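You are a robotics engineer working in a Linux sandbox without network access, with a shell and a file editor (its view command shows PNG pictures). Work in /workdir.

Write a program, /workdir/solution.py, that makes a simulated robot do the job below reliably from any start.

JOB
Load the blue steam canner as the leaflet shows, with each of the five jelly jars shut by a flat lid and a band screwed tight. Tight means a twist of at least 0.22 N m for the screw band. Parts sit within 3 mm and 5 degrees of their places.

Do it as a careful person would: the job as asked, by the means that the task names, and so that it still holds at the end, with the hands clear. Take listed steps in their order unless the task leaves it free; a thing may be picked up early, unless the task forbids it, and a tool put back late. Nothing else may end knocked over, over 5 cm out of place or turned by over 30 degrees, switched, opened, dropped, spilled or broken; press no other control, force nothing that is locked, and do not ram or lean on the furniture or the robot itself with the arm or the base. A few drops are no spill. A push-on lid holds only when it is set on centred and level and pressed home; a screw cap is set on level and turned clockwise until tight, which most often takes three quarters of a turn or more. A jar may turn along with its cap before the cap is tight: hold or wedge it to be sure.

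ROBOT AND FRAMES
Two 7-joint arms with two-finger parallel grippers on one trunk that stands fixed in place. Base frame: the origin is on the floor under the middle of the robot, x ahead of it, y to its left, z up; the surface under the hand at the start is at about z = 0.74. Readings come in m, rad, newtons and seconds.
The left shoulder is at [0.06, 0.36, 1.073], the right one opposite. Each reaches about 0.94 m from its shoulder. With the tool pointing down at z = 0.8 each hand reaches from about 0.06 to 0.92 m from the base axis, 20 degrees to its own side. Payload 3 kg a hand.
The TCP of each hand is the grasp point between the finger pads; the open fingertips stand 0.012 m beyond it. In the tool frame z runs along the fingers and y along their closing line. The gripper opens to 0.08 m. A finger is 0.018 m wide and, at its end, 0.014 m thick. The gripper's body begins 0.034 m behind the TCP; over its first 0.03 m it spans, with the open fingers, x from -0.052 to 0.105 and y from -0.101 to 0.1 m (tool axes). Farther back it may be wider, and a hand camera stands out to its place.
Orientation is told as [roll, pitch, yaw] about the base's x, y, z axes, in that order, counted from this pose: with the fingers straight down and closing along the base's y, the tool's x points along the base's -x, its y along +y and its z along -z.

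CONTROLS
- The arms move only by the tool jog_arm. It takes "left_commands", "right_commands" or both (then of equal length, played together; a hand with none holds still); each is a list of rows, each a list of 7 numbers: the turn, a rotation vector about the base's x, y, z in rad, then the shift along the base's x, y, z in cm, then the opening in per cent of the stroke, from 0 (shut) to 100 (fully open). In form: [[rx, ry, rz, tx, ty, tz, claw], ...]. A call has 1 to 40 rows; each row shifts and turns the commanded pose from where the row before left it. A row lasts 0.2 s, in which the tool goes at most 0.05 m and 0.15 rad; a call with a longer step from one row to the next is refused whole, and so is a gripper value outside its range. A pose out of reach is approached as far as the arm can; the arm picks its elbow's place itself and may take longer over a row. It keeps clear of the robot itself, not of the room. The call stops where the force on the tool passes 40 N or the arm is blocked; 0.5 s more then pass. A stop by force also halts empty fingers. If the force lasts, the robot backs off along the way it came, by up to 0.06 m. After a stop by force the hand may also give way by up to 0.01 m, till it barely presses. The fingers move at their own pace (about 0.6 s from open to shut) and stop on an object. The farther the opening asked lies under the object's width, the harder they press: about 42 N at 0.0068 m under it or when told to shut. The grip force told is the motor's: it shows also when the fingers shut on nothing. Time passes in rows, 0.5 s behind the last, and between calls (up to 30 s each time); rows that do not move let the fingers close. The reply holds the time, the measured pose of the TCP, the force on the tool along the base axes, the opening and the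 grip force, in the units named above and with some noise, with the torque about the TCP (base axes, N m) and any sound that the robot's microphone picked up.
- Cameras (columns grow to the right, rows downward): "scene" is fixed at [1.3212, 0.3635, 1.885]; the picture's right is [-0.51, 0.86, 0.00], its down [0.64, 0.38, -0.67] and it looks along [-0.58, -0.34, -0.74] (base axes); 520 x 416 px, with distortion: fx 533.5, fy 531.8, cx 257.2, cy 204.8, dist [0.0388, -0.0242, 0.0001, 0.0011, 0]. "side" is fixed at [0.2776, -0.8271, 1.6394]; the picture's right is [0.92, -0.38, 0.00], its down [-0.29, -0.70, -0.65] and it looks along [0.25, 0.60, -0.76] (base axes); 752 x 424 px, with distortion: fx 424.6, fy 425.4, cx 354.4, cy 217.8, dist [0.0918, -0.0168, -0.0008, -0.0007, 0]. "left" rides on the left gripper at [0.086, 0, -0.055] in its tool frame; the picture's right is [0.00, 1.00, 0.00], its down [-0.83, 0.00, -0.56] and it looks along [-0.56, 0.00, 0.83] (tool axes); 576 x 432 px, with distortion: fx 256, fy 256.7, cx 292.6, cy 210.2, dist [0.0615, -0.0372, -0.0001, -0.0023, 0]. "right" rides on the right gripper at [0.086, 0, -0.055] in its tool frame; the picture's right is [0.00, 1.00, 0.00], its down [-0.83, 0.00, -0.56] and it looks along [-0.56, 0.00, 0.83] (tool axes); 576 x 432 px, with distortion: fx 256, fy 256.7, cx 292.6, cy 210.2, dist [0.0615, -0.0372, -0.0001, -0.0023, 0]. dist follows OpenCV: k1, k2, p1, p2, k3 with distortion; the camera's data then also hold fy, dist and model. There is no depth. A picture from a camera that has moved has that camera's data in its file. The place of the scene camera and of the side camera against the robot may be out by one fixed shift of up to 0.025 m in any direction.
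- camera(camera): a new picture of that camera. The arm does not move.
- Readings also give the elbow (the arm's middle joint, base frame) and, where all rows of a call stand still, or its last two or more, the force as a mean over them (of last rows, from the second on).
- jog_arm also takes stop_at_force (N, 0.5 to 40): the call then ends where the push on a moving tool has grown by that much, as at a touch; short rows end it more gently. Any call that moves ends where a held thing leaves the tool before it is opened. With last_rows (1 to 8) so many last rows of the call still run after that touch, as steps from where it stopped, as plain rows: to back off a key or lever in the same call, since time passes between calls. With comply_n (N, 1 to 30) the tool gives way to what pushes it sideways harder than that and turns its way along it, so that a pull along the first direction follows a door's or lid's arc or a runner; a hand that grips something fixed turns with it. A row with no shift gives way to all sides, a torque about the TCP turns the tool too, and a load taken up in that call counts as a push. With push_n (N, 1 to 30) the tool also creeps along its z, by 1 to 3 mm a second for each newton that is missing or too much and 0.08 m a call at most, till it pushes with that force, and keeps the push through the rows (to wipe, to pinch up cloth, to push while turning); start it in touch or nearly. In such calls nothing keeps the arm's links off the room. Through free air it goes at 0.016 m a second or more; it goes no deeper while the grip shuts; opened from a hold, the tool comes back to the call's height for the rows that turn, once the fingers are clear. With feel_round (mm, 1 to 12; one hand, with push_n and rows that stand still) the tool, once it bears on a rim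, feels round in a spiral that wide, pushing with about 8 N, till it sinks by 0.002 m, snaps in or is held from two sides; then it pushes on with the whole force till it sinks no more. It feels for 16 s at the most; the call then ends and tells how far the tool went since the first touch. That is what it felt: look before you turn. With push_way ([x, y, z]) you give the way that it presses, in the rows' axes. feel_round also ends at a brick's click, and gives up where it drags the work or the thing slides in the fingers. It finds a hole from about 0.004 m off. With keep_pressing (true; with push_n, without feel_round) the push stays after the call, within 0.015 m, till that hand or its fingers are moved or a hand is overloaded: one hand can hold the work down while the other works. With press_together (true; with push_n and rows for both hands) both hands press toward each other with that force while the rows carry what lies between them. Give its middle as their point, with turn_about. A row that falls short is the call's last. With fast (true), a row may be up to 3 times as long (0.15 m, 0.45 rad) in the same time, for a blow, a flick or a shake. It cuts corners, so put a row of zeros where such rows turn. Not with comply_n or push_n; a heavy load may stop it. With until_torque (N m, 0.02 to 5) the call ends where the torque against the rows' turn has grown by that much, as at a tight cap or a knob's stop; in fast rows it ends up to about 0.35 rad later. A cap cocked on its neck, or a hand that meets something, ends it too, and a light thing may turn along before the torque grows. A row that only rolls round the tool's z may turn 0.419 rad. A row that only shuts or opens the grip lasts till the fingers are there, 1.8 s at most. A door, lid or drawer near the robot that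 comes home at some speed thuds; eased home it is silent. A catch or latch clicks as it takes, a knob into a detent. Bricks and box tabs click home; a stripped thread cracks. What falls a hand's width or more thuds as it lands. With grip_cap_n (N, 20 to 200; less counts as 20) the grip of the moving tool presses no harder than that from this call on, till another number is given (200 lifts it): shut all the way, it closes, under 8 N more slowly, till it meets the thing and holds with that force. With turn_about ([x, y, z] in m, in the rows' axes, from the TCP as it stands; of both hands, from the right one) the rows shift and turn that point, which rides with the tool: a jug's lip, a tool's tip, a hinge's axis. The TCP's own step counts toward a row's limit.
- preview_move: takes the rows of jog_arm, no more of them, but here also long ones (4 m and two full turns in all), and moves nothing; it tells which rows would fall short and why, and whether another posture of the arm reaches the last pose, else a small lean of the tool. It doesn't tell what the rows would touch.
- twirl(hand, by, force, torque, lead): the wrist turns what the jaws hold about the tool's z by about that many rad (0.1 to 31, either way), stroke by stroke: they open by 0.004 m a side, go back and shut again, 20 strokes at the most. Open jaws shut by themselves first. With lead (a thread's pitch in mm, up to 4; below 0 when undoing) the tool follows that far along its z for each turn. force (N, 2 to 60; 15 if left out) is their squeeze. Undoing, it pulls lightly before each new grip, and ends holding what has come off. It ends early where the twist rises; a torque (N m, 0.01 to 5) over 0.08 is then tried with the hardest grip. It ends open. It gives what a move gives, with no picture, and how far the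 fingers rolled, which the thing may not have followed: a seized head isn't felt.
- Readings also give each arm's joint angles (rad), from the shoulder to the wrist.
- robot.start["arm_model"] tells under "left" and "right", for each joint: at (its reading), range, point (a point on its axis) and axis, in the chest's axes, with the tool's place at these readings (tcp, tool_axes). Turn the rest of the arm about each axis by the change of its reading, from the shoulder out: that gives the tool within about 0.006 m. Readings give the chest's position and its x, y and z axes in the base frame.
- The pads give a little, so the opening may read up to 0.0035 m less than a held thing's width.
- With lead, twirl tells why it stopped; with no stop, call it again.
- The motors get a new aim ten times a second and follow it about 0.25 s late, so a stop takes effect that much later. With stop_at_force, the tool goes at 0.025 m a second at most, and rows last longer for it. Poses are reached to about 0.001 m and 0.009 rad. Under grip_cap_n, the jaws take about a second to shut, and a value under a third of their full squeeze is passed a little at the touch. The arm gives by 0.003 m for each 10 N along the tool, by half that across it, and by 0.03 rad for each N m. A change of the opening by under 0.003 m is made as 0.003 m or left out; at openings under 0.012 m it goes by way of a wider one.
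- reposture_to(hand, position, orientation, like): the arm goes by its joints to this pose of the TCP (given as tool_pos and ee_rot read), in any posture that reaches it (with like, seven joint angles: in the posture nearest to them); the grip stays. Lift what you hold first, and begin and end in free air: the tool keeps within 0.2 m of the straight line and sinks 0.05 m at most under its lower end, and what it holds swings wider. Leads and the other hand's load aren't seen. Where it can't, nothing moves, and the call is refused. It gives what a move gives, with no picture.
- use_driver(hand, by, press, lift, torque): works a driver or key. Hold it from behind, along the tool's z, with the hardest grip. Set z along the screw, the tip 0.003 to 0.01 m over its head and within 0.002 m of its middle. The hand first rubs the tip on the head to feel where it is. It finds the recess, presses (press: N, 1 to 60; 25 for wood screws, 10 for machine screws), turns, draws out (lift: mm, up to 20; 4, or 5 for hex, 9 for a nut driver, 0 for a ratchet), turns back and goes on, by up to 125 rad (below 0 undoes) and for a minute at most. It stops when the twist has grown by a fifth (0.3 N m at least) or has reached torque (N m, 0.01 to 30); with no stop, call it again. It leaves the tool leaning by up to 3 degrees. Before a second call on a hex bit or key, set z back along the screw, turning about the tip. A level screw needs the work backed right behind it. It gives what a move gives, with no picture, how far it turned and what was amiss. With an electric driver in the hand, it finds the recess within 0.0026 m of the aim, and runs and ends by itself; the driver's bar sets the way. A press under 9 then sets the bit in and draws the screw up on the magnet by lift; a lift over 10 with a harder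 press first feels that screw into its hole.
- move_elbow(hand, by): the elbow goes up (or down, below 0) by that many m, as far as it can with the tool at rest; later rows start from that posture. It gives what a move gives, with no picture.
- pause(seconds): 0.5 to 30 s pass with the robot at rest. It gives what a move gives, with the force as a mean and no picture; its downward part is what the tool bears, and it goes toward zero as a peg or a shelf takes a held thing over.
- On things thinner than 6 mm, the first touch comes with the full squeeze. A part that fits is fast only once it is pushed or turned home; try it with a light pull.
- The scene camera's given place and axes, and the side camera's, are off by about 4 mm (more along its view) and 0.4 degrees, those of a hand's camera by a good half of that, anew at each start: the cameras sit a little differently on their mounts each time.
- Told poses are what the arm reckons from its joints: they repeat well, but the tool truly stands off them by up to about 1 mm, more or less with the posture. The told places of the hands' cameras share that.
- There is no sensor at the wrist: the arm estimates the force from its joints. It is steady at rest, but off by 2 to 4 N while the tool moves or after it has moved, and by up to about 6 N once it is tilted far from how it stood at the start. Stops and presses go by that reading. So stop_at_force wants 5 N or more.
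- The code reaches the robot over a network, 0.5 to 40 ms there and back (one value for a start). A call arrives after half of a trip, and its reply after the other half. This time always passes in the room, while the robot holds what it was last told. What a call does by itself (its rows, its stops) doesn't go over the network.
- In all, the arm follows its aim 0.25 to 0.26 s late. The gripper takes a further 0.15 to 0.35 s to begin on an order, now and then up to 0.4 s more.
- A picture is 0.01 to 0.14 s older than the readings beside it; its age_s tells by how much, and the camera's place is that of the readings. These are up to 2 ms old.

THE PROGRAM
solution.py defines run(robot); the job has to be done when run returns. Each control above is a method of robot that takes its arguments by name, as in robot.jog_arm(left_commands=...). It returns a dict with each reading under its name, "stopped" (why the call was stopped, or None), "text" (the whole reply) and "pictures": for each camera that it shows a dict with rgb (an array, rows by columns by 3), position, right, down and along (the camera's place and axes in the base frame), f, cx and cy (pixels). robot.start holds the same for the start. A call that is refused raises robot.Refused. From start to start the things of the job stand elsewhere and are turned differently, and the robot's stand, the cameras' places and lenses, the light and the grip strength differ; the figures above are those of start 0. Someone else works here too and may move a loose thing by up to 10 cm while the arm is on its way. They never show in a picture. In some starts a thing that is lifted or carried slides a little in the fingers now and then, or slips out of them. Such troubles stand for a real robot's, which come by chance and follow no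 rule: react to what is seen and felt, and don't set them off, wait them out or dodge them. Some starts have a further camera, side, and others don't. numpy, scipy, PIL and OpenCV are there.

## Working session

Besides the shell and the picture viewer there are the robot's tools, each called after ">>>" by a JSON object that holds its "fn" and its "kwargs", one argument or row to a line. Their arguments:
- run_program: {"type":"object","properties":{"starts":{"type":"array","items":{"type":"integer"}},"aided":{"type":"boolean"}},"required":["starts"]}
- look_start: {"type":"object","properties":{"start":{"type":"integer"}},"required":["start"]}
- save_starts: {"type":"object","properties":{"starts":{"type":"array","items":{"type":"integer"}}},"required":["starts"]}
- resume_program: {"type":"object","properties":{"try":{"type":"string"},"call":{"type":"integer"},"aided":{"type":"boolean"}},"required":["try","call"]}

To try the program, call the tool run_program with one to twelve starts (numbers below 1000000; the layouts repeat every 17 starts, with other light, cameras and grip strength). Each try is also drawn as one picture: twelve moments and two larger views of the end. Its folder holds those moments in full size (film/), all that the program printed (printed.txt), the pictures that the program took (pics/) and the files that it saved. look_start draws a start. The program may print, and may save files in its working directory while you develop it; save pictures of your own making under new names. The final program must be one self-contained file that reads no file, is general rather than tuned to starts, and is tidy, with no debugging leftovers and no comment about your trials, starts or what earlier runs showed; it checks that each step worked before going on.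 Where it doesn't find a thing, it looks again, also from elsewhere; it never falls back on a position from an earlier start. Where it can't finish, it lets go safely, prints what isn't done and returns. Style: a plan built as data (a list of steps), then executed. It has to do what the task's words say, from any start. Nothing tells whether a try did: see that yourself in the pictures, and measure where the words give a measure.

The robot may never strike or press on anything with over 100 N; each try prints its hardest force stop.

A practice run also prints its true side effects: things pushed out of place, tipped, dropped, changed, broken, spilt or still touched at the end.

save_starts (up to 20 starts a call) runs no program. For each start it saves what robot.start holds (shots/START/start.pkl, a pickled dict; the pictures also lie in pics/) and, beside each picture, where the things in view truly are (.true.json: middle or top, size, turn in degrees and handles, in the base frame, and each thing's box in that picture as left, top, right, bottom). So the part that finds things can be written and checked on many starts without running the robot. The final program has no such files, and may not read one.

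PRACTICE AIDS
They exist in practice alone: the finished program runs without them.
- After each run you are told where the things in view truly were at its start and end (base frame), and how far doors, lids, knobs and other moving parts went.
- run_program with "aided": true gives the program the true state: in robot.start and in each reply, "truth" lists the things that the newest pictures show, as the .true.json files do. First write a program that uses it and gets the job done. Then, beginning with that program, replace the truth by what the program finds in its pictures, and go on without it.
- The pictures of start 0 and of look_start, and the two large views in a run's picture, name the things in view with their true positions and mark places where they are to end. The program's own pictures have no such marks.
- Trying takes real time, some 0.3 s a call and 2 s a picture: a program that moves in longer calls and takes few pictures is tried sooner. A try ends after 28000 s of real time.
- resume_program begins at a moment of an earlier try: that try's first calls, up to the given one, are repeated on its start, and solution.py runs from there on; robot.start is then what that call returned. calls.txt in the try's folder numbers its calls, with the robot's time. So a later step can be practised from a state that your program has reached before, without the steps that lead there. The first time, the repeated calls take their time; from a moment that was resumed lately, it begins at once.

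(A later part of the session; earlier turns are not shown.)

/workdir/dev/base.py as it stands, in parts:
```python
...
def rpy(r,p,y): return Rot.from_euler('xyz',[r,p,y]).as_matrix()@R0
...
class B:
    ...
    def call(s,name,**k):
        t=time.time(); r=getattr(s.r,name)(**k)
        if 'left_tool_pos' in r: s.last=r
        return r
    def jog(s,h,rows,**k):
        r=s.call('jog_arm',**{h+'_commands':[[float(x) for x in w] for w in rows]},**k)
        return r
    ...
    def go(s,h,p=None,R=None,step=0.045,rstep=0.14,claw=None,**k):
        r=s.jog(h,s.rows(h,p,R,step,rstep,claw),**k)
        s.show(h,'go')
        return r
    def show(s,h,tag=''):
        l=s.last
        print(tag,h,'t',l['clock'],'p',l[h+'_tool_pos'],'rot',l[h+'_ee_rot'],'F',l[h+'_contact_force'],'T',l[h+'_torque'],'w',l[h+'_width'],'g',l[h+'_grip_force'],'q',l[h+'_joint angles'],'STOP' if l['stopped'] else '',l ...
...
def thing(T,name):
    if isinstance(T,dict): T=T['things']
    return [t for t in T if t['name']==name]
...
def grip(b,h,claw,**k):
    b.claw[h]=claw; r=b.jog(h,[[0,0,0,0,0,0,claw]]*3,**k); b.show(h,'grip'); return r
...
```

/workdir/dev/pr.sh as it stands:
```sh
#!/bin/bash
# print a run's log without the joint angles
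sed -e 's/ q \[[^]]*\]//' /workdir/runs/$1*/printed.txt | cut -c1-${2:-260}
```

View /workdir/v/a.png

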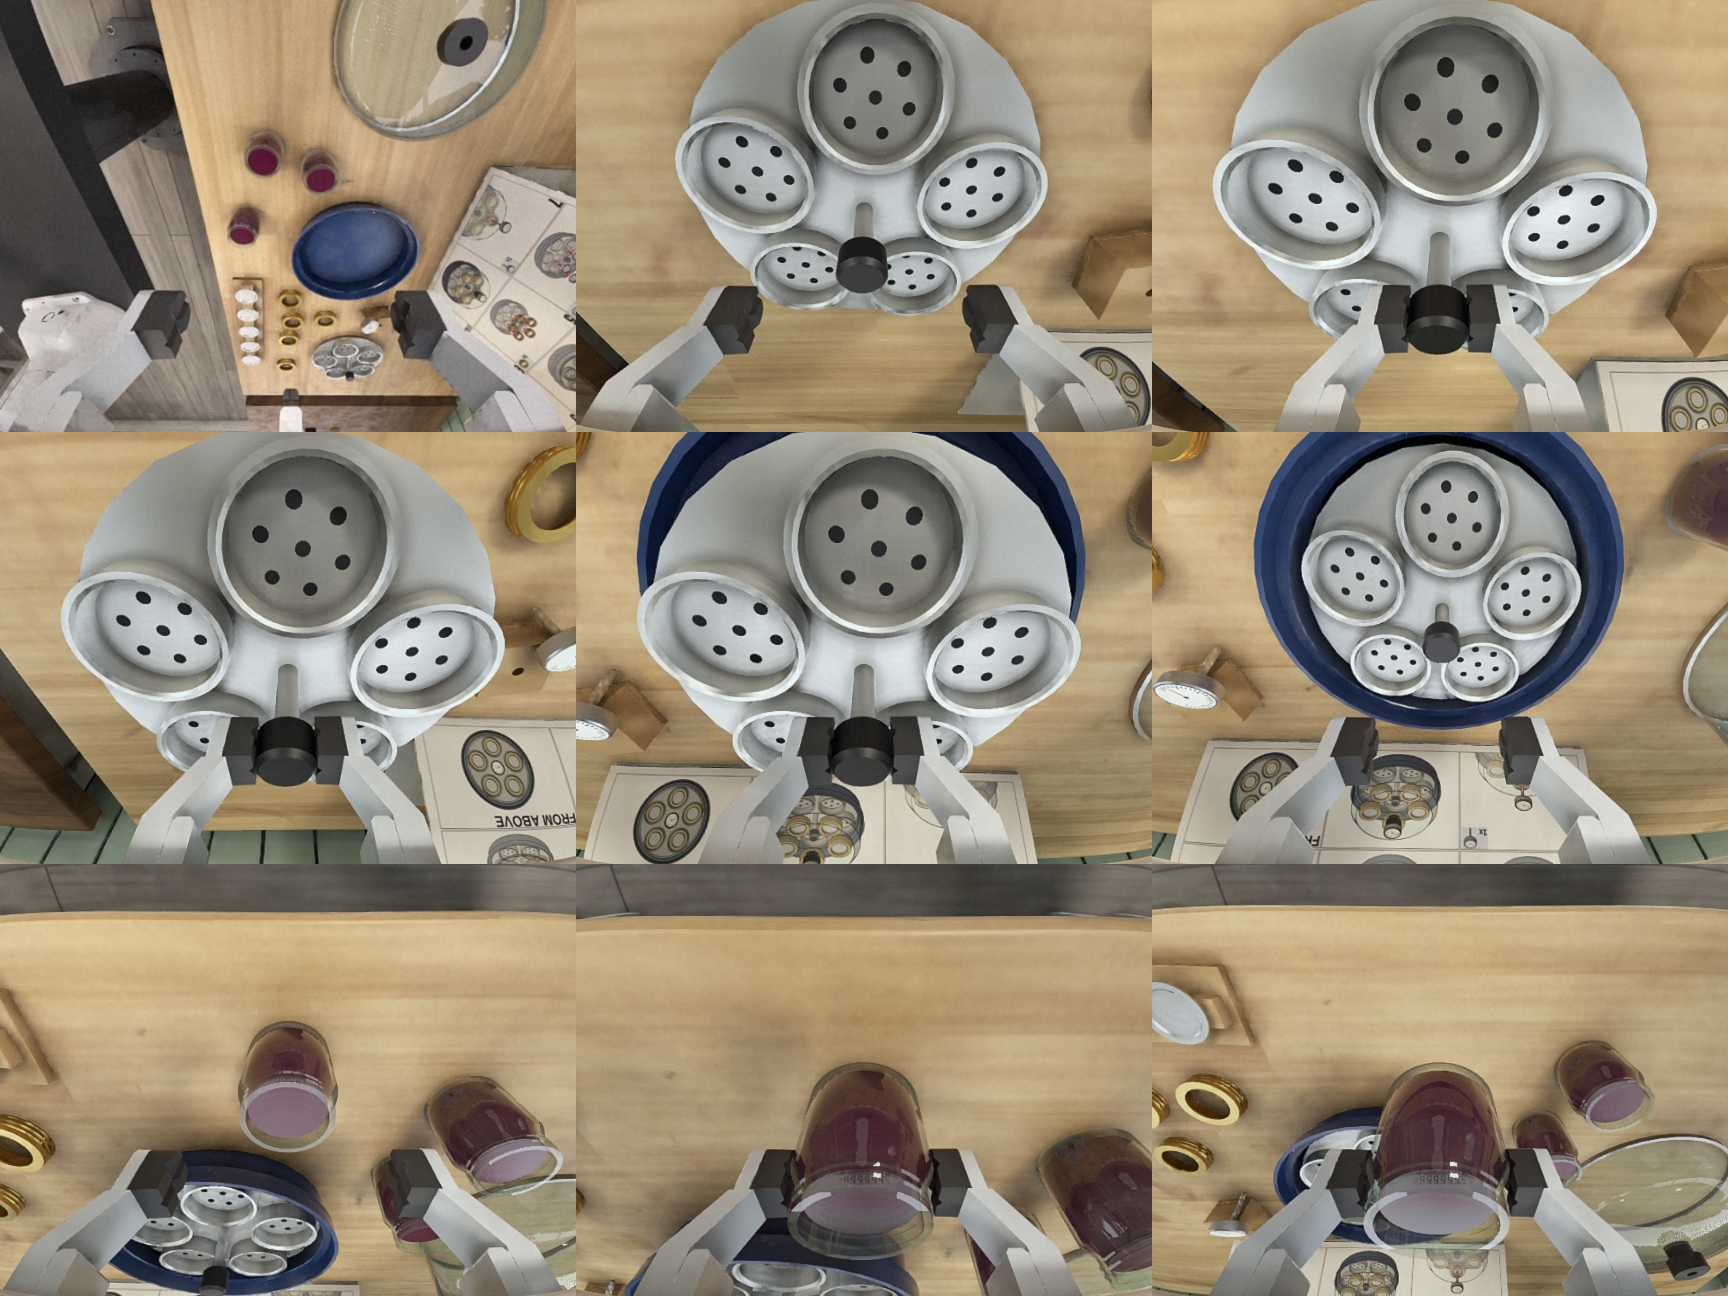

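View /workdir/v/b.png

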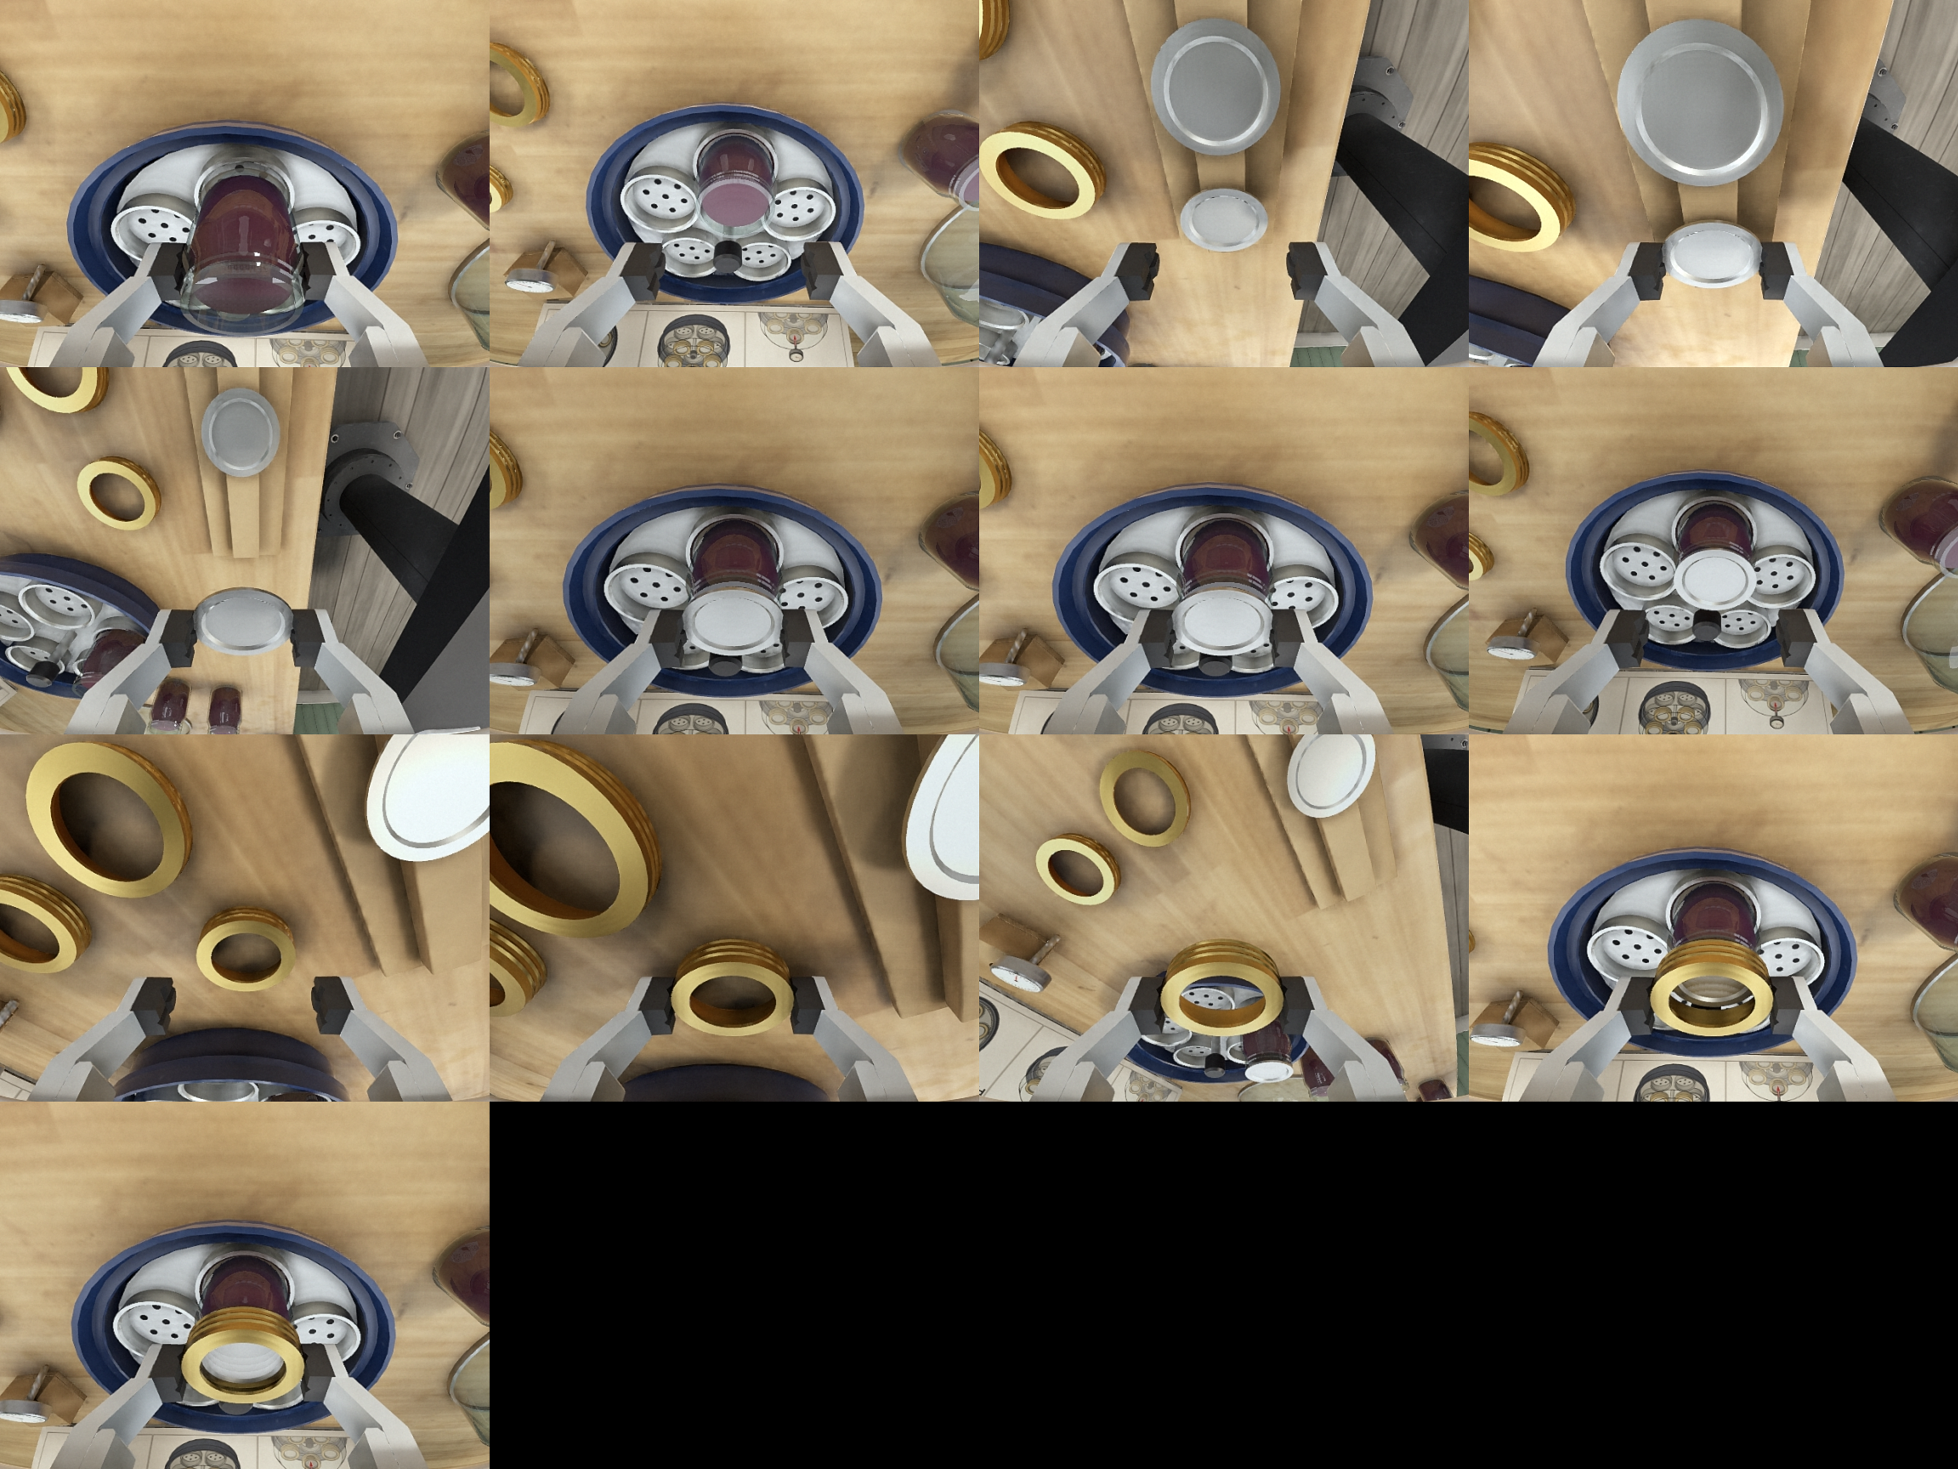

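```bash
cd /workdir; tail -4 runs/003_start0/calls.txt; cat >> dev/base.py <<'E'
def near(T,n,P):
    L=thing(T,n)
    if not L: return None
    t=min(L,key=lambda t:np.hypot(t['centre'][0]-P[0],t['centre'][1]-P[1])); return t
def st(b,P,names=('screw band','flat sealing lid','small jelly jar','jar rack','canner pan'),cam='scene'):
    T=b.last.get('truth') or b.call('camera',camera=cam)['truth']
    print('    ',' | '.join(f"{n.split()[-1]} {t['centre']} {t['yaw']} {t['tilt']}" for n in names for t in [near(T,n,P)] if t))
E
cat dev/base.py > solution.py; cat >> solution.py <<'E'
def run(robot):
    b=B(robot); V=rpy(0,0,0); h='right'; b.claw[h]=0; P=(.547,-.131)
    print(b.last.keys())
    for i in range(4):
        r=b.jog(h,[[0,0,0.2,0,0,0,0]]*2,push_n=6); b.show(h); st(b,P)
    for i in range(10):
        r=b.jog(h,[[0,0,-0.2,0,0,0,0]]*2,push_n=6); b.show(h); st(b,P)
    print(r['text'])
    grip(b,h,75); b.go(h,None,rpy(0,0,-1)); b.go(h,None,rpy(0,0,1.6)); grip(b,h,0)
    for i in range(10):
        r=b.jog(h,[[0,0,-0.2,0,0,0,0]]*2,push_n=6); b.show(h); st(b,P)
E
```

```text
81 75.9 s camera
82 77.6 s jog_arm
83 77.6 s camera
84 77.6 s camera
```

>>> {"fn": "resume_program", "kwargs": {
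  "try": "003_start0",
  "call": 82,
  "aided": true
}}

```text
start 0: the program ran to its end; ended at 110 s after 28 calls; force stops 0; side effects: jc band is still touched; picture: runs/004_start0/film.png
truly, at the start (base frame, m): canner pan middle [0.609, -0.138, 0.759], turned -89.0 degrees; jar rack middle [0.646, -0.52, 0.771], turned -168.0 degrees; small jelly jar middle [0.412, 0.363, 0.769], turned -88.0 degrees; flat sealing lid middle [0.407, -0.259, 0.76], turned -92.0 degrees; small jelly jar middle [0.399, 0.278, 0.769], turned -5.0 degrees; flat sealing lid middle [0.404, -0.322, 0.76], turned -92.0 degrees; small jelly jar middle [0.462, 0.051, 0.769], turned -67.0 degrees; flat sealing lid middle [0.401, -0.385, 0.76], turned -92.0 degrees; small jelly jar middle [0.422, -0.073, 0.769], turned -3.0 degrees; flat sealing lid middle [0.399, -0.448, 0.76], turned -92.0 degrees; small jelly jar middle [0.538, 0.025, 0.769], turned -93.0 degrees; flat sealing lid middle [0.396, -0.511, 0.76], turned -92.0 degrees; glass canner dome middle [0.65, 0.179, 0.787], turned 5.0 degrees; dial thermometer middle [0.662, -0.328, 0.763], turned 0.0 degrees; screw band middle [0.496, -0.287, 0.746], turned -86.0 degrees; screw band middle [0.502, -0.366, 0.746], turned -88.0 degrees
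truly, at the end (base frame, m): canner pan middle [0.609, -0.138, 0.759], turned -89.0 degrees; jar rack middle [0.606, -0.138, 0.775], turned -168.0 degrees; small jelly jar middle [0.412, 0.363, 0.769], turned -88.0 degrees; flat sealing lid middle [0.547, -0.132, 0.813], turned 124.0 degrees; small jelly jar middle [0.399, 0.278, 0.769], turned -5.0 degrees; flat sealing lid middle [0.404, -0.322, 0.76], turned -92.0 degrees; small jelly jar middle [0.462, 0.051, 0.769], turned -67.0 degrees; flat sealing lid middle [0.401, -0.385, 0.76], turned -92.0 degrees; small jelly jar middle [0.547, -0.132, 0.784], turned -65.0 degrees; flat sealing lid middle [0.399, -0.448, 0.76], turned -92.0 degrees; small jelly jar middle [0.538, 0.025, 0.769], turned -93.0 degrees; flat sealing lid middle [0.396, -0.511, 0.76], turned -92.0 degrees; glass canner dome middle [0.65, 0.179, 0.787], turned 5.0 degrees; dial thermometer middle [0.662, -0.328, 0.763], turned 0.0 degrees; screw band middle [0.547, -0.132, 0.811], turned -151.0 degrees; screw band middle [0.502, -0.366, 0.746], turned -88.0 degrees
 w 0.0502 g 41.7 q [1.473, 0.763, -1.004, 2.183, 0.997, 0.766, -0.204]  
     band [0.548, -0.131, 0.812] -13.0 0 | lid [0.548, -0.131, 0.813] 162.0 0 | jar [0.548, -0.131, 0.784] -27.0 0 | rack [0.606, -0.138, 0.775] -168.0 0 | pan [0.609, -0.138, 0.759] -89.0 0
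 right t 105.6 p [0.5473, -0.1308, 0.8195] rot [0.002, -0.002, -0.407] F [-0.3, -2.0, 4.7] T [0.1, 0.21, 0.16] w 0.0502 g 41.6 q [1.501, 0.796, -1.037, 2.178, 1.033, 0.796, 0.176]  
     band [0.548, -0.131, 0.812] -36.0 0 | lid [0.548, -0.131, 0.813] 160.0 0 | jar [0.548, -0.131, 0.784] -29.0 0 | rack [0.606, -0.138, 0.775] -168.0 0 | pan [0.609, -0.138, 0.759] -89.0 0
 right t 106.6 p [0.5475, -0.1307, 0.8193] rot [0.002, -0.002, -0.81] F [-1.4, -1.5, 6.7] T [0.01, 0.32, 0.14] w 0.0502 g 41.5 q [1.525, 0.831, -1.065, 2.173, 1.072, 0.826, 0.562]  
     band [0.548, -0.131, 0.812] -59.0 0 | lid [0.548, -0.131, 0.813] 159.0 0 | jar [0.548, -0.131, 0.784] -30.0 0 | rack [0.606, -0.138, 0.775] -168.0 0 | pan [0.609, -0.138, 0.759] -89.0 0
 right t 107.5 p [0.5476, -0.1311, 0.8192] rot [0.003, -0.004, -1.213] F [3.0, -0.8, 6.1] T [0.05, 0.28, 0.15] w 0.0502 g 41.5 q [1.548, 0.864, -1.093, 2.169, 1.103, 0.853, 0.949]  
     band [0.548, -0.131, 0.811] -82.0 0 | lid [0.548, -0.132, 0.813] 149.0 0 | jar [0.548, -0.131, 0.784] -40.0 0 | rack [0.606, -0.138, 0.775] -168.0 0 | pan [0.609, -0.138, 0.759] -89.0 0
 right t 108.4 p [0.5476, -0.1316, 0.819] rot [0.0, -0.003, -1.61] F [0.1, 0.5, 4.3] T [-0.04, 0.34, -0.03] w 0.0502 g 41.5 q [1.566, 0.895, -1.115, 2.164, 1.131, 0.883, 1.333]  
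     band [0.548, -0.132, 0.811] -105.0 0 | lid [0.548, -0.132, 0.813] 137.0 0 | jar [0.548, -0.132, 0.784] -52.0 0 | rack [0.606, -0.138, 0.775] -168.0 0 | pan [0.609, -0.138, 0.759] -89.0 0
 right t 109.5 p [0.5476, -0.1317, 0.8189] rot [0.001, -0.004, -2.007] F [1.4, -1.8, 3.7] T [-0.11, 0.26, 0.16] w 0.0502 g 42.0 q [1.581, 0.925, -1.138, 2.161, 1.159, 0.911, 1.719]  
     band [0.547, -0.132, 0.811] -128.0 0 | lid [0.547, -0.132, 0.813] 128.0 0 | jar [0.547, -0.132, 0.784] -61.0 0 | rack [0.606, -0.138, 0.775] -168.0 0 | pan [0.609, -0.138, 0.759] -89.0 0
 right t 110.4 p [0.5473, -0.1316, 0.8187] rot [0.0, -0.002, -2.408] F [-0.4, 0.1, 5.8] T [-0.12, 0.39, 0.03] w 0.0502 g 42.3 q [1.616, 0.993, -1.183, 2.155, 1.22, 0.97, 2.096]  
     band [0.547, -0.132, 0.811] -151.0 0 | lid [0.547, -0.132, 0.813] 124.0 0 | jar [0.547, -0.131, 0.784] -65.0 0 | rack [0.606, -0.138, 0.775] -168.0 0 | pan [0.609, -0.138, 0.759] -89.0 0
```

```bash
cd /workdir; dev/pr.sh 004 230
```

```text
dict_keys(['stopped', 'text', 'clock', 'left_tool_pos', 'left_ee_rot', 'left_contact_force', 'left_torque', 'left_width', 'left_grip_force', 'left_joint angles', 'left_elbow', 'right_tool_pos', 'right_ee_rot', 'right_contact_force
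 right t 78.5 p [0.5476, -0.1314, 0.8226] rot [0.003, 0.0, 0.399] F [-1.8, -0.5, 5.8] T [-0.19, 0.03, 0.14] w 0.0502 g 42.1  
     band [0.548, -0.131, 0.814] -120.0 0 | lid [0.548, -0.131, 0.813] -155.0 0 | jar [0.548, -0.131, 0.784] 16.0 0 | rack [0.607, -0.137, 0.775] -168.0 0 | pan [0.609, -0.138, 0.759] -89.0 0
 right t 79.4 p [0.5476, -0.1314, 0.8225] rot [-0.002, -0.003, 0.803] F [-0.3, -0.9, 5.5] T [0.04, 0.16, 0.02] w 0.0502 g 41.7  
     band [0.548, -0.131, 0.814] -97.0 0 | lid [0.548, -0.131, 0.813] -132.0 0 | jar [0.548, -0.131, 0.784] 39.0 0 | rack [0.607, -0.137, 0.775] -168.0 0 | pan [0.609, -0.138, 0.759] -89.0 0
 right t 80.4 p [0.5477, -0.1309, 0.8225] rot [-0.002, -0.003, 1.199] F [0.6, 0.5, 6.5] T [0.04, 0.17, 0.04] w 0.0502 g 42.8  
     band [0.548, -0.13, 0.814] -74.0 0 | lid [0.548, -0.131, 0.813] -112.0 0 | jar [0.548, -0.13, 0.784] 59.0 0 | rack [0.607, -0.137, 0.775] -168.0 0 | pan [0.609, -0.138, 0.759] -89.0 0
 right t 81.3 p [0.5477, -0.1314, 0.8225] rot [0.0, -0.002, 1.601] F [-0.1, -0.5, 4.8] T [0.1, 0.11, 0.06] w 0.0502 g 42.1  
     band [0.548, -0.131, 0.814] -51.0 0 | lid [0.548, -0.131, 0.813] -89.0 0 | jar [0.548, -0.131, 0.784] 82.0 0 | rack [0.607, -0.137, 0.775] -168.0 0 | pan [0.609, -0.138, 0.759] -89.0 0
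 right t 82.4 p [0.5476, -0.1309, 0.8225] rot [0.0, -0.002, 1.203] F [1.9, -1.6, 5.0] T [0.03, 0.13, 0.04] w 0.0502 g 41.6  
     band [0.548, -0.13, 0.814] -74.0 0 | lid [0.548, -0.13, 0.813] -104.0 0 | jar [0.548, -0.13, 0.784] 68.0 0 | rack [0.607, -0.137, 0.775] -168.0 0 | pan [0.609, -0.138, 0.759] -89.0 0
 right t 83.3 p [0.5475, -0.1314, 0.8223] rot [0.002, -0.003, 0.803] F [1.0, -0.7, 3.3] T [0.16, 0.19, 0.03] w 0.0502 g 41.6  
     band [0.548, -0.131, 0.814] -97.0 0 | lid [0.548, -0.131, 0.813] -118.0 0 | jar [0.548, -0.131, 0.784] 53.0 0 | rack [0.607, -0.137, 0.775] -168.0 0 | pan [0.609, -0.138, 0.759] -89.0 0
 right t 84.2 p [0.5476, -0.1314, 0.822] rot [0.0, -0.004, 0.407] F [2.2, -1.5, 6.2] T [-0.05, 0.32, 0.11] w 0.0502 g 41.7  
     band [0.548, -0.131, 0.814] -120.0 0 | lid [0.548, -0.131, 0.813] -121.0 0 | jar [0.548, -0.131, 0.784] 50.0 0 | rack [0.607, -0.137, 0.775] -168.0 0 | pan [0.609, -0.138, 0.759] -89.0 0
 right t 85.2 p [0.5479, -0.1313, 0.822] rot [0.005, -0.005, 0.002] F [1.7, -0.8, 6.3] T [-0.05, 0.22, 0.11] w 0.0502 g 41.9  
     band [0.548, -0.131, 0.814] -143.0 0 | lid [0.549, -0.131, 0.813] -133.0 0 | jar [0.548, -0.131, 0.784] 38.0 0 | rack [0.607, -0.137, 0.775] -168.0 0 | pan [0.609, -0.138, 0.759] -89.0 0
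 right t 86.1 p [0.5477, -0.1314, 0.8219] rot [0.005, -0.005, -0.398] F [0.9, -1.7, 5.9] T [-0.09, 0.2, 0.14] w 0.0502 g 41.7  
     band [0.548, -0.131, 0.813] -166.0 0 | lid [0.548, -0.131, 0.813] -139.0 0 | jar [0.548, -0.131, 0.784] 32.0 0 | rack [0.607, -0.137, 0.775] -168.0 0 | pan [0.609, -0.138, 0.759] -89.0 0
 right t 87.1 p [0.5474, -0.1317, 0.8217] rot [0.002, 0.0, -0.794] F [-0.2, -1.7, 4.5] T [-0.03, 0.15, 0.1] w 0.0502 g 41.7  
     band [0.548, -0.131, 0.813] 171.0 0 | lid [0.548, -0.132, 0.813] -147.0 0 | jar [0.548, -0.131, 0.784] 24.0 0 | rack [0.607, -0.137, 0.775] -168.0 0 | pan [0.609, -0.138, 0.759] -89.0 0
 right t 88.0 p [0.5474, -0.1314, 0.8216] rot [0.001, 0.0, -1.196] F [0.1, -0.6, 4.1] T [0.07, 0.34, 0.0] w 0.0502 g 41.8  
     band [0.548, -0.131, 0.813] 148.0 0 | lid [0.548, -0.132, 0.813] -161.0 0 | jar [0.548, -0.131, 0.784] 11.0 0 | rack [0.607, -0.137, 0.775] -168.0 0 | pan [0.609, -0.138, 0.759] -89.0 0
 right t 89.0 p [0.5474, -0.132, 0.8214] rot [0.0, 0.002, -1.595] F [1.4, -0.3, 4.8] T [0.05, 0.25, 0.06] w 0.0502 g 42.0  
     band [0.548, -0.132, 0.813] 125.0 0 | lid [0.548, -0.132, 0.813] -165.0 0 | jar [0.548, -0.132, 0.784] 6.0 0 | rack [0.607, -0.137, 0.775] -168.0 0 | pan [0.609, -0.138, 0.759] -89.0 0
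 right t 90.0 p [0.547, -0.1303, 0.8213] rot [0.002, -0.001, -2.0] F [-0.7, -1.1, 3.7] T [0.03, 0.03, 0.05] w 0.0502 g 41.1  
     band [0.547, -0.13, 0.813] 102.0 0 | lid [0.547, -0.13, 0.813] -175.0 0 | jar [0.547, -0.13, 0.784] -4.0 0 | rack [0.607, -0.137, 0.775] -168.0 0 | pan [0.609, -0.138, 0.759] -89.0 0
 right t 90.9 p [0.5476, -0.1315, 0.8209] rot [0.002, -0.002, -2.396] F [-0.3, -1.7, 2.3] T [0.17, 0.24, 0.01] w 0.0502 g 41.3  
     band [0.547, -0.131, 0.813] 79.0 0 | lid [0.548, -0.132, 0.813] 176.0 0 | jar [0.547, -0.131, 0.784] -13.0 0 | rack [0.606, -0.138, 0.775] -168.0 0 | pan [0.609, -0.138, 0.759] -89.0 0
clock: 90.9
left_tool_pos: [0.4801, 0.25, 1.0494]
left_ee_rot: [-0.003, -0.004, -0.007]
left_contact_force: [0.8, -0.6, 1.0]
left_torque: [0.1, 0.03, -0.07]
left_width: 0.0799
left_grip_force: 0.0
left_joint angles: [0.164, -0.319, 0.087, 2.473, 0.035, 0.983, 0.22]
left_elbow: [0.0379, 0.356, 1.399]
right_tool_pos: [0.5476, -0.1315, 0.8209]
right_ee_rot: [0.002, -0.002, -2.396]
right_contact_force: [-0.3, -1.7, 2.3]
right_torque: [0.17, 0.24, 0.01]
right_width: 0.0502
right_grip_force: 41.3
right_joint angles: [1.613, 0.974, -1.178, 2.159, 1.203, 0.958, 2.093]
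right_elbow: [0.1239, -0.0779, 1.225]
right joints allow a turn about the tool's z of: [0.0, -6.283]
chest position: [0.0003, -0.0004, 1.0731]
chest axes: [[1.0, 0.0, -0.0001], [0.0, 1.0, 0.0002], [0.0001, -0.0002, 1.0]]
grip right t 92.7 p [0.5472, -0.1311, 0.8203] rot [0.002, 0.0, -2.396] F [-0.2, -0.1, 2.0] T [-0.01, 0.16, 0.01] w 0.0601 g 0.0  
go right t 95.2 p [0.5475, -0.1318, 0.8201] rot [0.002, 0.001, -0.998] F [1.3, -0.7, 0.1] T [0.15, 0.19, 0.0] w 0.0601 g 0.0  
go right t 99.6 p [0.5471, -0.132, 0.8204] rot [0.0, -0.004, 1.597] F [2.2, -0.4, 0.1] T [-0.06, 0.32, 0.01] w 0.0601 g 0.0  
grip right t 100.9 p [0.547, -0.1319, 0.8204] rot [0.0, -0.002, 1.59] F [1.8, -0.4, -0.1] T [-0.05, 0.25, 0.01] w 0.0502 g 42.0  
 right t 101.8 p [0.5474, -0.1315, 0.8203] rot [0.001, -0.004, 1.192] F [-1.9, -1.0, 6.8] T [-0.07, 0.4, -0.01] w 0.0502 g 42.6  
     band [0.548, -0.13, 0.813] 56.0 0 | lid [0.548, -0.131, 0.813] 164.0 0 | jar [0.548, -0.13, 0.784] -25.0 0 | rack [0.606, -0.138, 0.775] -168.0 0 | pan [0.609, -0.138, 0.759] -89.0 0
 right t 102.8 p [0.5472, -0.1316, 0.8201] rot [0.002, -0.004, 0.792] F [-1.4, -0.3, 3.9] T [-0.06, 0.26, 0.12] w 0.0502 g 42.2  
     band [0.548, -0.131, 0.812] 33.0 0 | lid [0.548, -0.131, 0.813] 163.0 0 | jar [0.548, -0.131, 0.784] -26.0 0 | rack [0.606, -0.138, 0.775] -168.0 0 | pan [0.609, -0.138, 0.759] -89.0 0
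 right t 103.7 p [0.5471, -0.1313, 0.8199] rot [0.002, -0.003, 0.389] F [-0.5, -1.3, 7.5] T [0.16, 0.3, 0.06] w 0.0502 g 41.9  
     band [0.548, -0.131, 0.812] 10.0 0 | lid [0.548, -0.131, 0.813] 163.0 0 | jar [0.548, -0.131, 0.784] -26.0 0 | rack [0.606, -0.138, 0.775] -168.0 0 | pan [0.609, -0.138, 0.759] -89.0 0
 right t 104.7 p [0.5472, -0.131, 0.8197] rot [0.002, -0.004, -0.009] F [-0.4, -0.9, 8.0] T [-0.08, 0.25, 0.09] w 0.0502 g 41.7  
     band [0.548, -0.131, 0.812] -13.0 0 | lid [0.548, -0.131, 0.813] 162.0 0 | jar [0.548, -0.131, 0.784] -27.0 0 | rack [0.606, -0.138, 0.775] -168.0 0 | pan [0.609, -0.138, 0.759] -89.0 0
 right t 105.6 p [0.5473, -0.1308, 0.8195] rot [0.002, -0.002, -0.407] F [-0.3, -2.0, 4.7] T [0.1, 0.21, 0.16] w 0.0502 g 41.6  
     band [0.548, -0.131, 0.812] -36.0 0 | lid [0.548, -0.131, 0.813] 160.0 0 | jar [0.548, -0.131, 0.784] -29.0 0 | rack [0.606, -0.138, 0.775] -168.0 0 | pan [0.609, -0.138, 0.759] -89.0 0
 right t 106.6 p [0.5475, -0.1307, 0.8193] rot [0.002, -0.002, -0.81] F [-1.4, -1.5, 6.7] T [0.01, 0.32, 0.14] w 0.0502 g 41.5  
     band [0.548, -0.131, 0.812] -59.0 0 | lid [0.548, -0.131, 0.813] 159.0 0 | jar [0.548, -0.131, 0.784] -30.0 0 | rack [0.606, -0.138, 0.775] -168.0 0 | pan [0.609, -0.138, 0.759] -89.0 0
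 right t 107.5 p [0.5476, -0.1311, 0.8192] rot [0.003, -0.004, -1.213] F [3.0, -0.8, 6.1] T [0.05, 0.28, 0.15] w 0.0502 g 41.5  
     band [0.548, -0.131, 0.811] -82.0 0 | lid [0.548, -0.132, 0.813] 149.0 0 | jar [0.548, -0.131, 0.784] -40.0 0 | rack [0.606, -0.138, 0.775] -168.0 0 | pan [0.609, -0.138, 0.759] -89.0 0
 right t 108.4 p [0.5476, -0.1316, 0.819] rot [0.0, -0.003, -1.61] F [0.1, 0.5, 4.3] T [-0.04, 0.34, -0.03] w 0.0502 g 41.5  
     band [0.548, -0.132, 0.811] -105.0 0 | lid [0.548, -0.132, 0.813] 137.0 0 | jar [0.548, -0.132, 0.784] -52.0 0 | rack [0.606, -0.138, 0.775] -168.0 0 | pan [0.609, -0.138, 0.759] -89.0 0
 right t 109.5 p [0.5476, -0.1317, 0.8189] rot [0.001, -0.004, -2.007] F [1.4, -1.8, 3.7] T [-0.11, 0.26, 0.16] w 0.0502 g 42.0  
     band [0.547, -0.132, 0.811] -128.0 0 | lid [0.547, -0.132, 0.813] 128.0 0 | jar [0.547, -0.132, 0.784] -61.0 0 | rack [0.606, -0.138, 0.775] -168.0 0 | pan [0.609, -0.138, 0.759] -89.0 0
 right t 110.4 p [0.5473, -0.1316, 0.8187] rot [0.0, -0.002, -2.408] F [-0.4, 0.1, 5.8] T [-0.12, 0.39, 0.03] w 0.0502 g 42.3  
     band [0.547, -0.132, 0.811] -151.0 0 | lid [0.547, -0.132, 0.813] 124.0 0 | jar [0.547, -0.131, 0.784] -65.0 0 | rack [0.606, -0.138, 0.775] -168.0 0 | pan [0.609, -0.138, 0.759] -89.0 0
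```

```bash
cd /workdir; tail -2 runs/004_start0/calls.txt; cat >> dev/base.py <<'E'
def rel(b,P,h,tag=''):
    T=b.last['truth']; l=b.last
    B_,J,K,Pn=[near(T,n,P) for n in('screw band','small jelly jar','jar rack','canner pan')]
    print(f"{tag} t {l['clock']} z {l[h+'_tool_pos'][2]} yaw {l[h+'_ee_rot'][2]} F {l[h+'_contact_force']} Tz {l[h+'_torque'][2]} w {l[h+'_width']} band {B_['yaw']} z{B_['centre'][2]} jar {J['yaw']} rel {(B_['yaw']-J['yaw'])%360} rack {K['yaw']} pan {Pn['yaw']}",(l['stopped'] or '')[:150])
E
cat dev/base.py > solution.py; cat >> solution.py <<'E'
def run(robot):
    b=B(robot); V=rpy(0,0,0); h='right'; b.claw[h]=0; P=(.547,-.131)
    for F in (6,12,20,30):
        grip(b,h,75); b.go(h,[.5475,-.1315,0.8185],rpy(0,0,-1)); b.go(h,[.5475,-.1315,0.8185],rpy(0,0,1.6)); grip(b,h,0)
        b.call('pause',seconds=0.5); rel(b,P,h,'pause')
        b.jog(h,[[0,0,0,0,0,0,0]]*4,push_n=F); rel(b,P,h,'push')
        for i in range(7):
            r=b.jog(h,[[0,0,-0.15,0,0,0,0]]*3+[[0,0,0,0,0,0,0]]*3,push_n=F); rel(b,P,h,F)
        b.call('pause',seconds=0.5); rel(b,P,h,'pause')
E
```

```text
109 109.5 s jog_arm
110 110.4 s jog_arm
```

>>> {"fn": "resume_program", "kwargs": {
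  "try": "004_start0",
  "call": 110,
  "aided": true
}}

```text
start 0: the program ran to its end; ended at 212 s after 56 calls; force stops 0; side effects: jc band is still touched; picture: runs/005_start0/film.png
truly, at the start (base frame, m): canner pan middle [0.609, -0.138, 0.759], turned -89.0 degrees; jar rack middle [0.646, -0.52, 0.771], turned -168.0 degrees; small jelly jar middle [0.412, 0.363, 0.769], turned -88.0 degrees; flat sealing lid middle [0.407, -0.259, 0.76], turned -92.0 degrees; small jelly jar middle [0.399, 0.278, 0.769], turned -5.0 degrees; flat sealing lid middle [0.404, -0.322, 0.76], turned -92.0 degrees; small jelly jar middle [0.462, 0.051, 0.769], turned -67.0 degrees; flat sealing lid middle [0.401, -0.385, 0.76], turned -92.0 degrees; small jelly jar middle [0.422, -0.073, 0.769], turned -3.0 degrees; flat sealing lid middle [0.399, -0.448, 0.76], turned -92.0 degrees; small jelly jar middle [0.538, 0.025, 0.769], turned -93.0 degrees; flat sealing lid middle [0.396, -0.511, 0.76], turned -92.0 degrees; glass canner dome middle [0.65, 0.179, 0.787], turned 5.0 degrees; dial thermometer middle [0.662, -0.328, 0.763], turned 0.0 degrees; screw band middle [0.496, -0.287, 0.746], turned -86.0 degrees; screw band middle [0.502, -0.366, 0.746], turned -88.0 degrees
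truly, at the end (base frame, m): canner pan middle [0.609, -0.138, 0.759], turned -90.0 degrees; jar rack middle [0.608, -0.138, 0.775], turned -169.0 degrees; small jelly jar middle [0.412, 0.363, 0.769], turned -88.0 degrees; flat sealing lid middle [0.549, -0.13, 0.813], turned -88.0 degrees; small jelly jar middle [0.399, 0.278, 0.769], turned -5.0 degrees; flat sealing lid middle [0.404, -0.322, 0.76], turned -92.0 degrees; small jelly jar middle [0.462, 0.051, 0.769], turned -67.0 degrees; flat sealing lid middle [0.401, -0.385, 0.76], turned -92.0 degrees; small jelly jar middle [0.549, -0.13, 0.784], turned 85.0 degrees; flat sealing lid middle [0.399, -0.448, 0.76], turned -92.0 degrees; small jelly jar middle [0.538, 0.025, 0.769], turned -93.0 degrees; flat sealing lid middle [0.396, -0.511, 0.76], turned -92.0 degrees; glass canner dome middle [0.65, 0.179, 0.787], turned 5.0 degrees; dial thermometer middle [0.662, -0.328, 0.763], turned 0.0 degrees; screw band middle [0.549, -0.13, 0.81], turned -144.0 degrees; screw band middle [0.502, -0.366, 0.746], turned -88.0 degrees
5 F [-0.5, -2.4, 18.5] Tz 0.17 w 0.0502 band 86.0 z0.81 jar -46.0 rel 132.0 rack -169.0 pan -89.0 
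20 t 184.5 z 0.8161 yaw -1.095 F [-1.6, -4.2, 19.8] Tz 0.16 w 0.0502 band 61.0 z0.81 jar -71.0 rel 132.0 rack -169.0 pan -89.0 
20 t 186.2 z 0.816 yaw -1.543 F [-3.1, -2.4, 21.9] Tz 0.08 w 0.0502 band 35.0 z0.81 jar -97.0 rel 132.0 rack -169.0 pan -89.0 
pause t 187.3 z 0.816 yaw -1.545 F [-2.9, -2.4, 21.8] Tz 0.07 w 0.0502 band 35.0 z0.81 jar -97.0 rel 132.0 rack -169.0 pan -89.0 
grip right t 189.2 p [0.5499, -0.1314, 0.816] rot [0.002, -0.005, -1.545] F [0.4, -0.8, 0.2] T [0.06, 0.12, 0.05] w 0.0601 g 0.1 q [1.379, 0.691, -0.904, 2.183, 0.887, 0.696, 1.395]  
go right t 190.6 p [0.5457, -0.1307, 0.8098] rot [0.0, 0.001, -1.002] F [1.1, -0.4, 0.6] T [0.01, 0.32, 0.13] w 0.0601 g 0.1 q [1.285, 0.63, -0.794, 2.204, 0.801, 0.627, 0.901]  
go right t 194.9 p [0.5474, -0.1306, 0.8188] rot [-0.007, 0.0, 1.601] F [-0.7, -0.4, 0.8] T [0.04, 0.0, 0.05] w 0.0601 g 0.1 q [0.831, 0.442, -0.363, 2.251, 0.323, 0.49, -1.388]  
grip right t 196.4 p [0.5475, -0.1308, 0.8193] rot [-0.005, 0.0, 1.604] F [-0.1, -0.6, 1.0] T [0.07, 0.05, 0.07] w 0.0502 g 42.3 q [0.831, 0.44, -0.363, 2.25, 0.319, 0.494, -1.388]  
pause t 197.5 z 0.8193 yaw 1.604 F [-0.2, -0.5, 1.0] Tz 0.06 w 0.0502 band 35.0 z0.81 jar -97.0 rel 132.0 rack -169.0 pan -89.0 
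push t 198.8 z 0.8172 yaw 1.602 F [-6.4, -5.5, 28.2] Tz 0.11 w 0.0502 band 35.0 z0.81 jar -96.0 rel 131.0 rack -169.0 pan -89.0 
30 t 200.6 z 0.8163 yaw 1.149 F [-5.6, -5.3, 30.8] Tz 0.21 w 0.0502 band 10.0 z0.81 jar -122.0 rel 132.0 rack -169.0 pan -89.0 
30 t 202.3 z 0.8161 yaw 0.705 F [-4.8, -5.5, 29.5] Tz 0.21 w 0.0502 band -16.0 z0.81 jar -147.0 rel 131.0 rack -169.0 pan -89.0 
30 t 204.0 z 0.816 yaw 0.251 F [-4.6, -4.8, 30.1] Tz 0.26 w 0.0502 band -41.0 z0.81 jar -173.0 rel 132.0 rack -169.0 pan -89.0 
30 t 205.8 z 0.8161 yaw -0.197 F [-5.2, -3.6, 29.3] Tz 0.1 w 0.0502 band -67.0 z0.81 jar 162.0 rel 131.0 rack -169.0 pan -89.0 
30 t 207.5 z 0.8158 yaw -0.646 F [-2.5, -3.8, 28.2] Tz 0.13 w 0.0502 band -93.0 z0.81 jar 136.0 rel 131.0 rack -169.0 pan -89.0 
30 t 209.3 z 0.8158 yaw -1.093 F [-6.1, -5.7, 31.7] Tz 0.2 w 0.0502 band -118.0 z0.81 jar 111.0 rel 131.0 rack -169.0 pan -90.0 
30 t 211.0 z 0.8158 yaw -1.543 F [-4.6, -5.5, 29.3] Tz 0.24 w 0.0502 band -144.0 z0.81 jar 85.0 rel 131.0 rack -169.0 pan -90.0 
pause t 212.0 z 0.8158 yaw -1.546 F [-4.6, -5.4, 29.4] Tz 0.17 w 0.0502 band -144.0 z0.81 jar 85.0 rel 131.0 rack -169.0 pan -90.0
```

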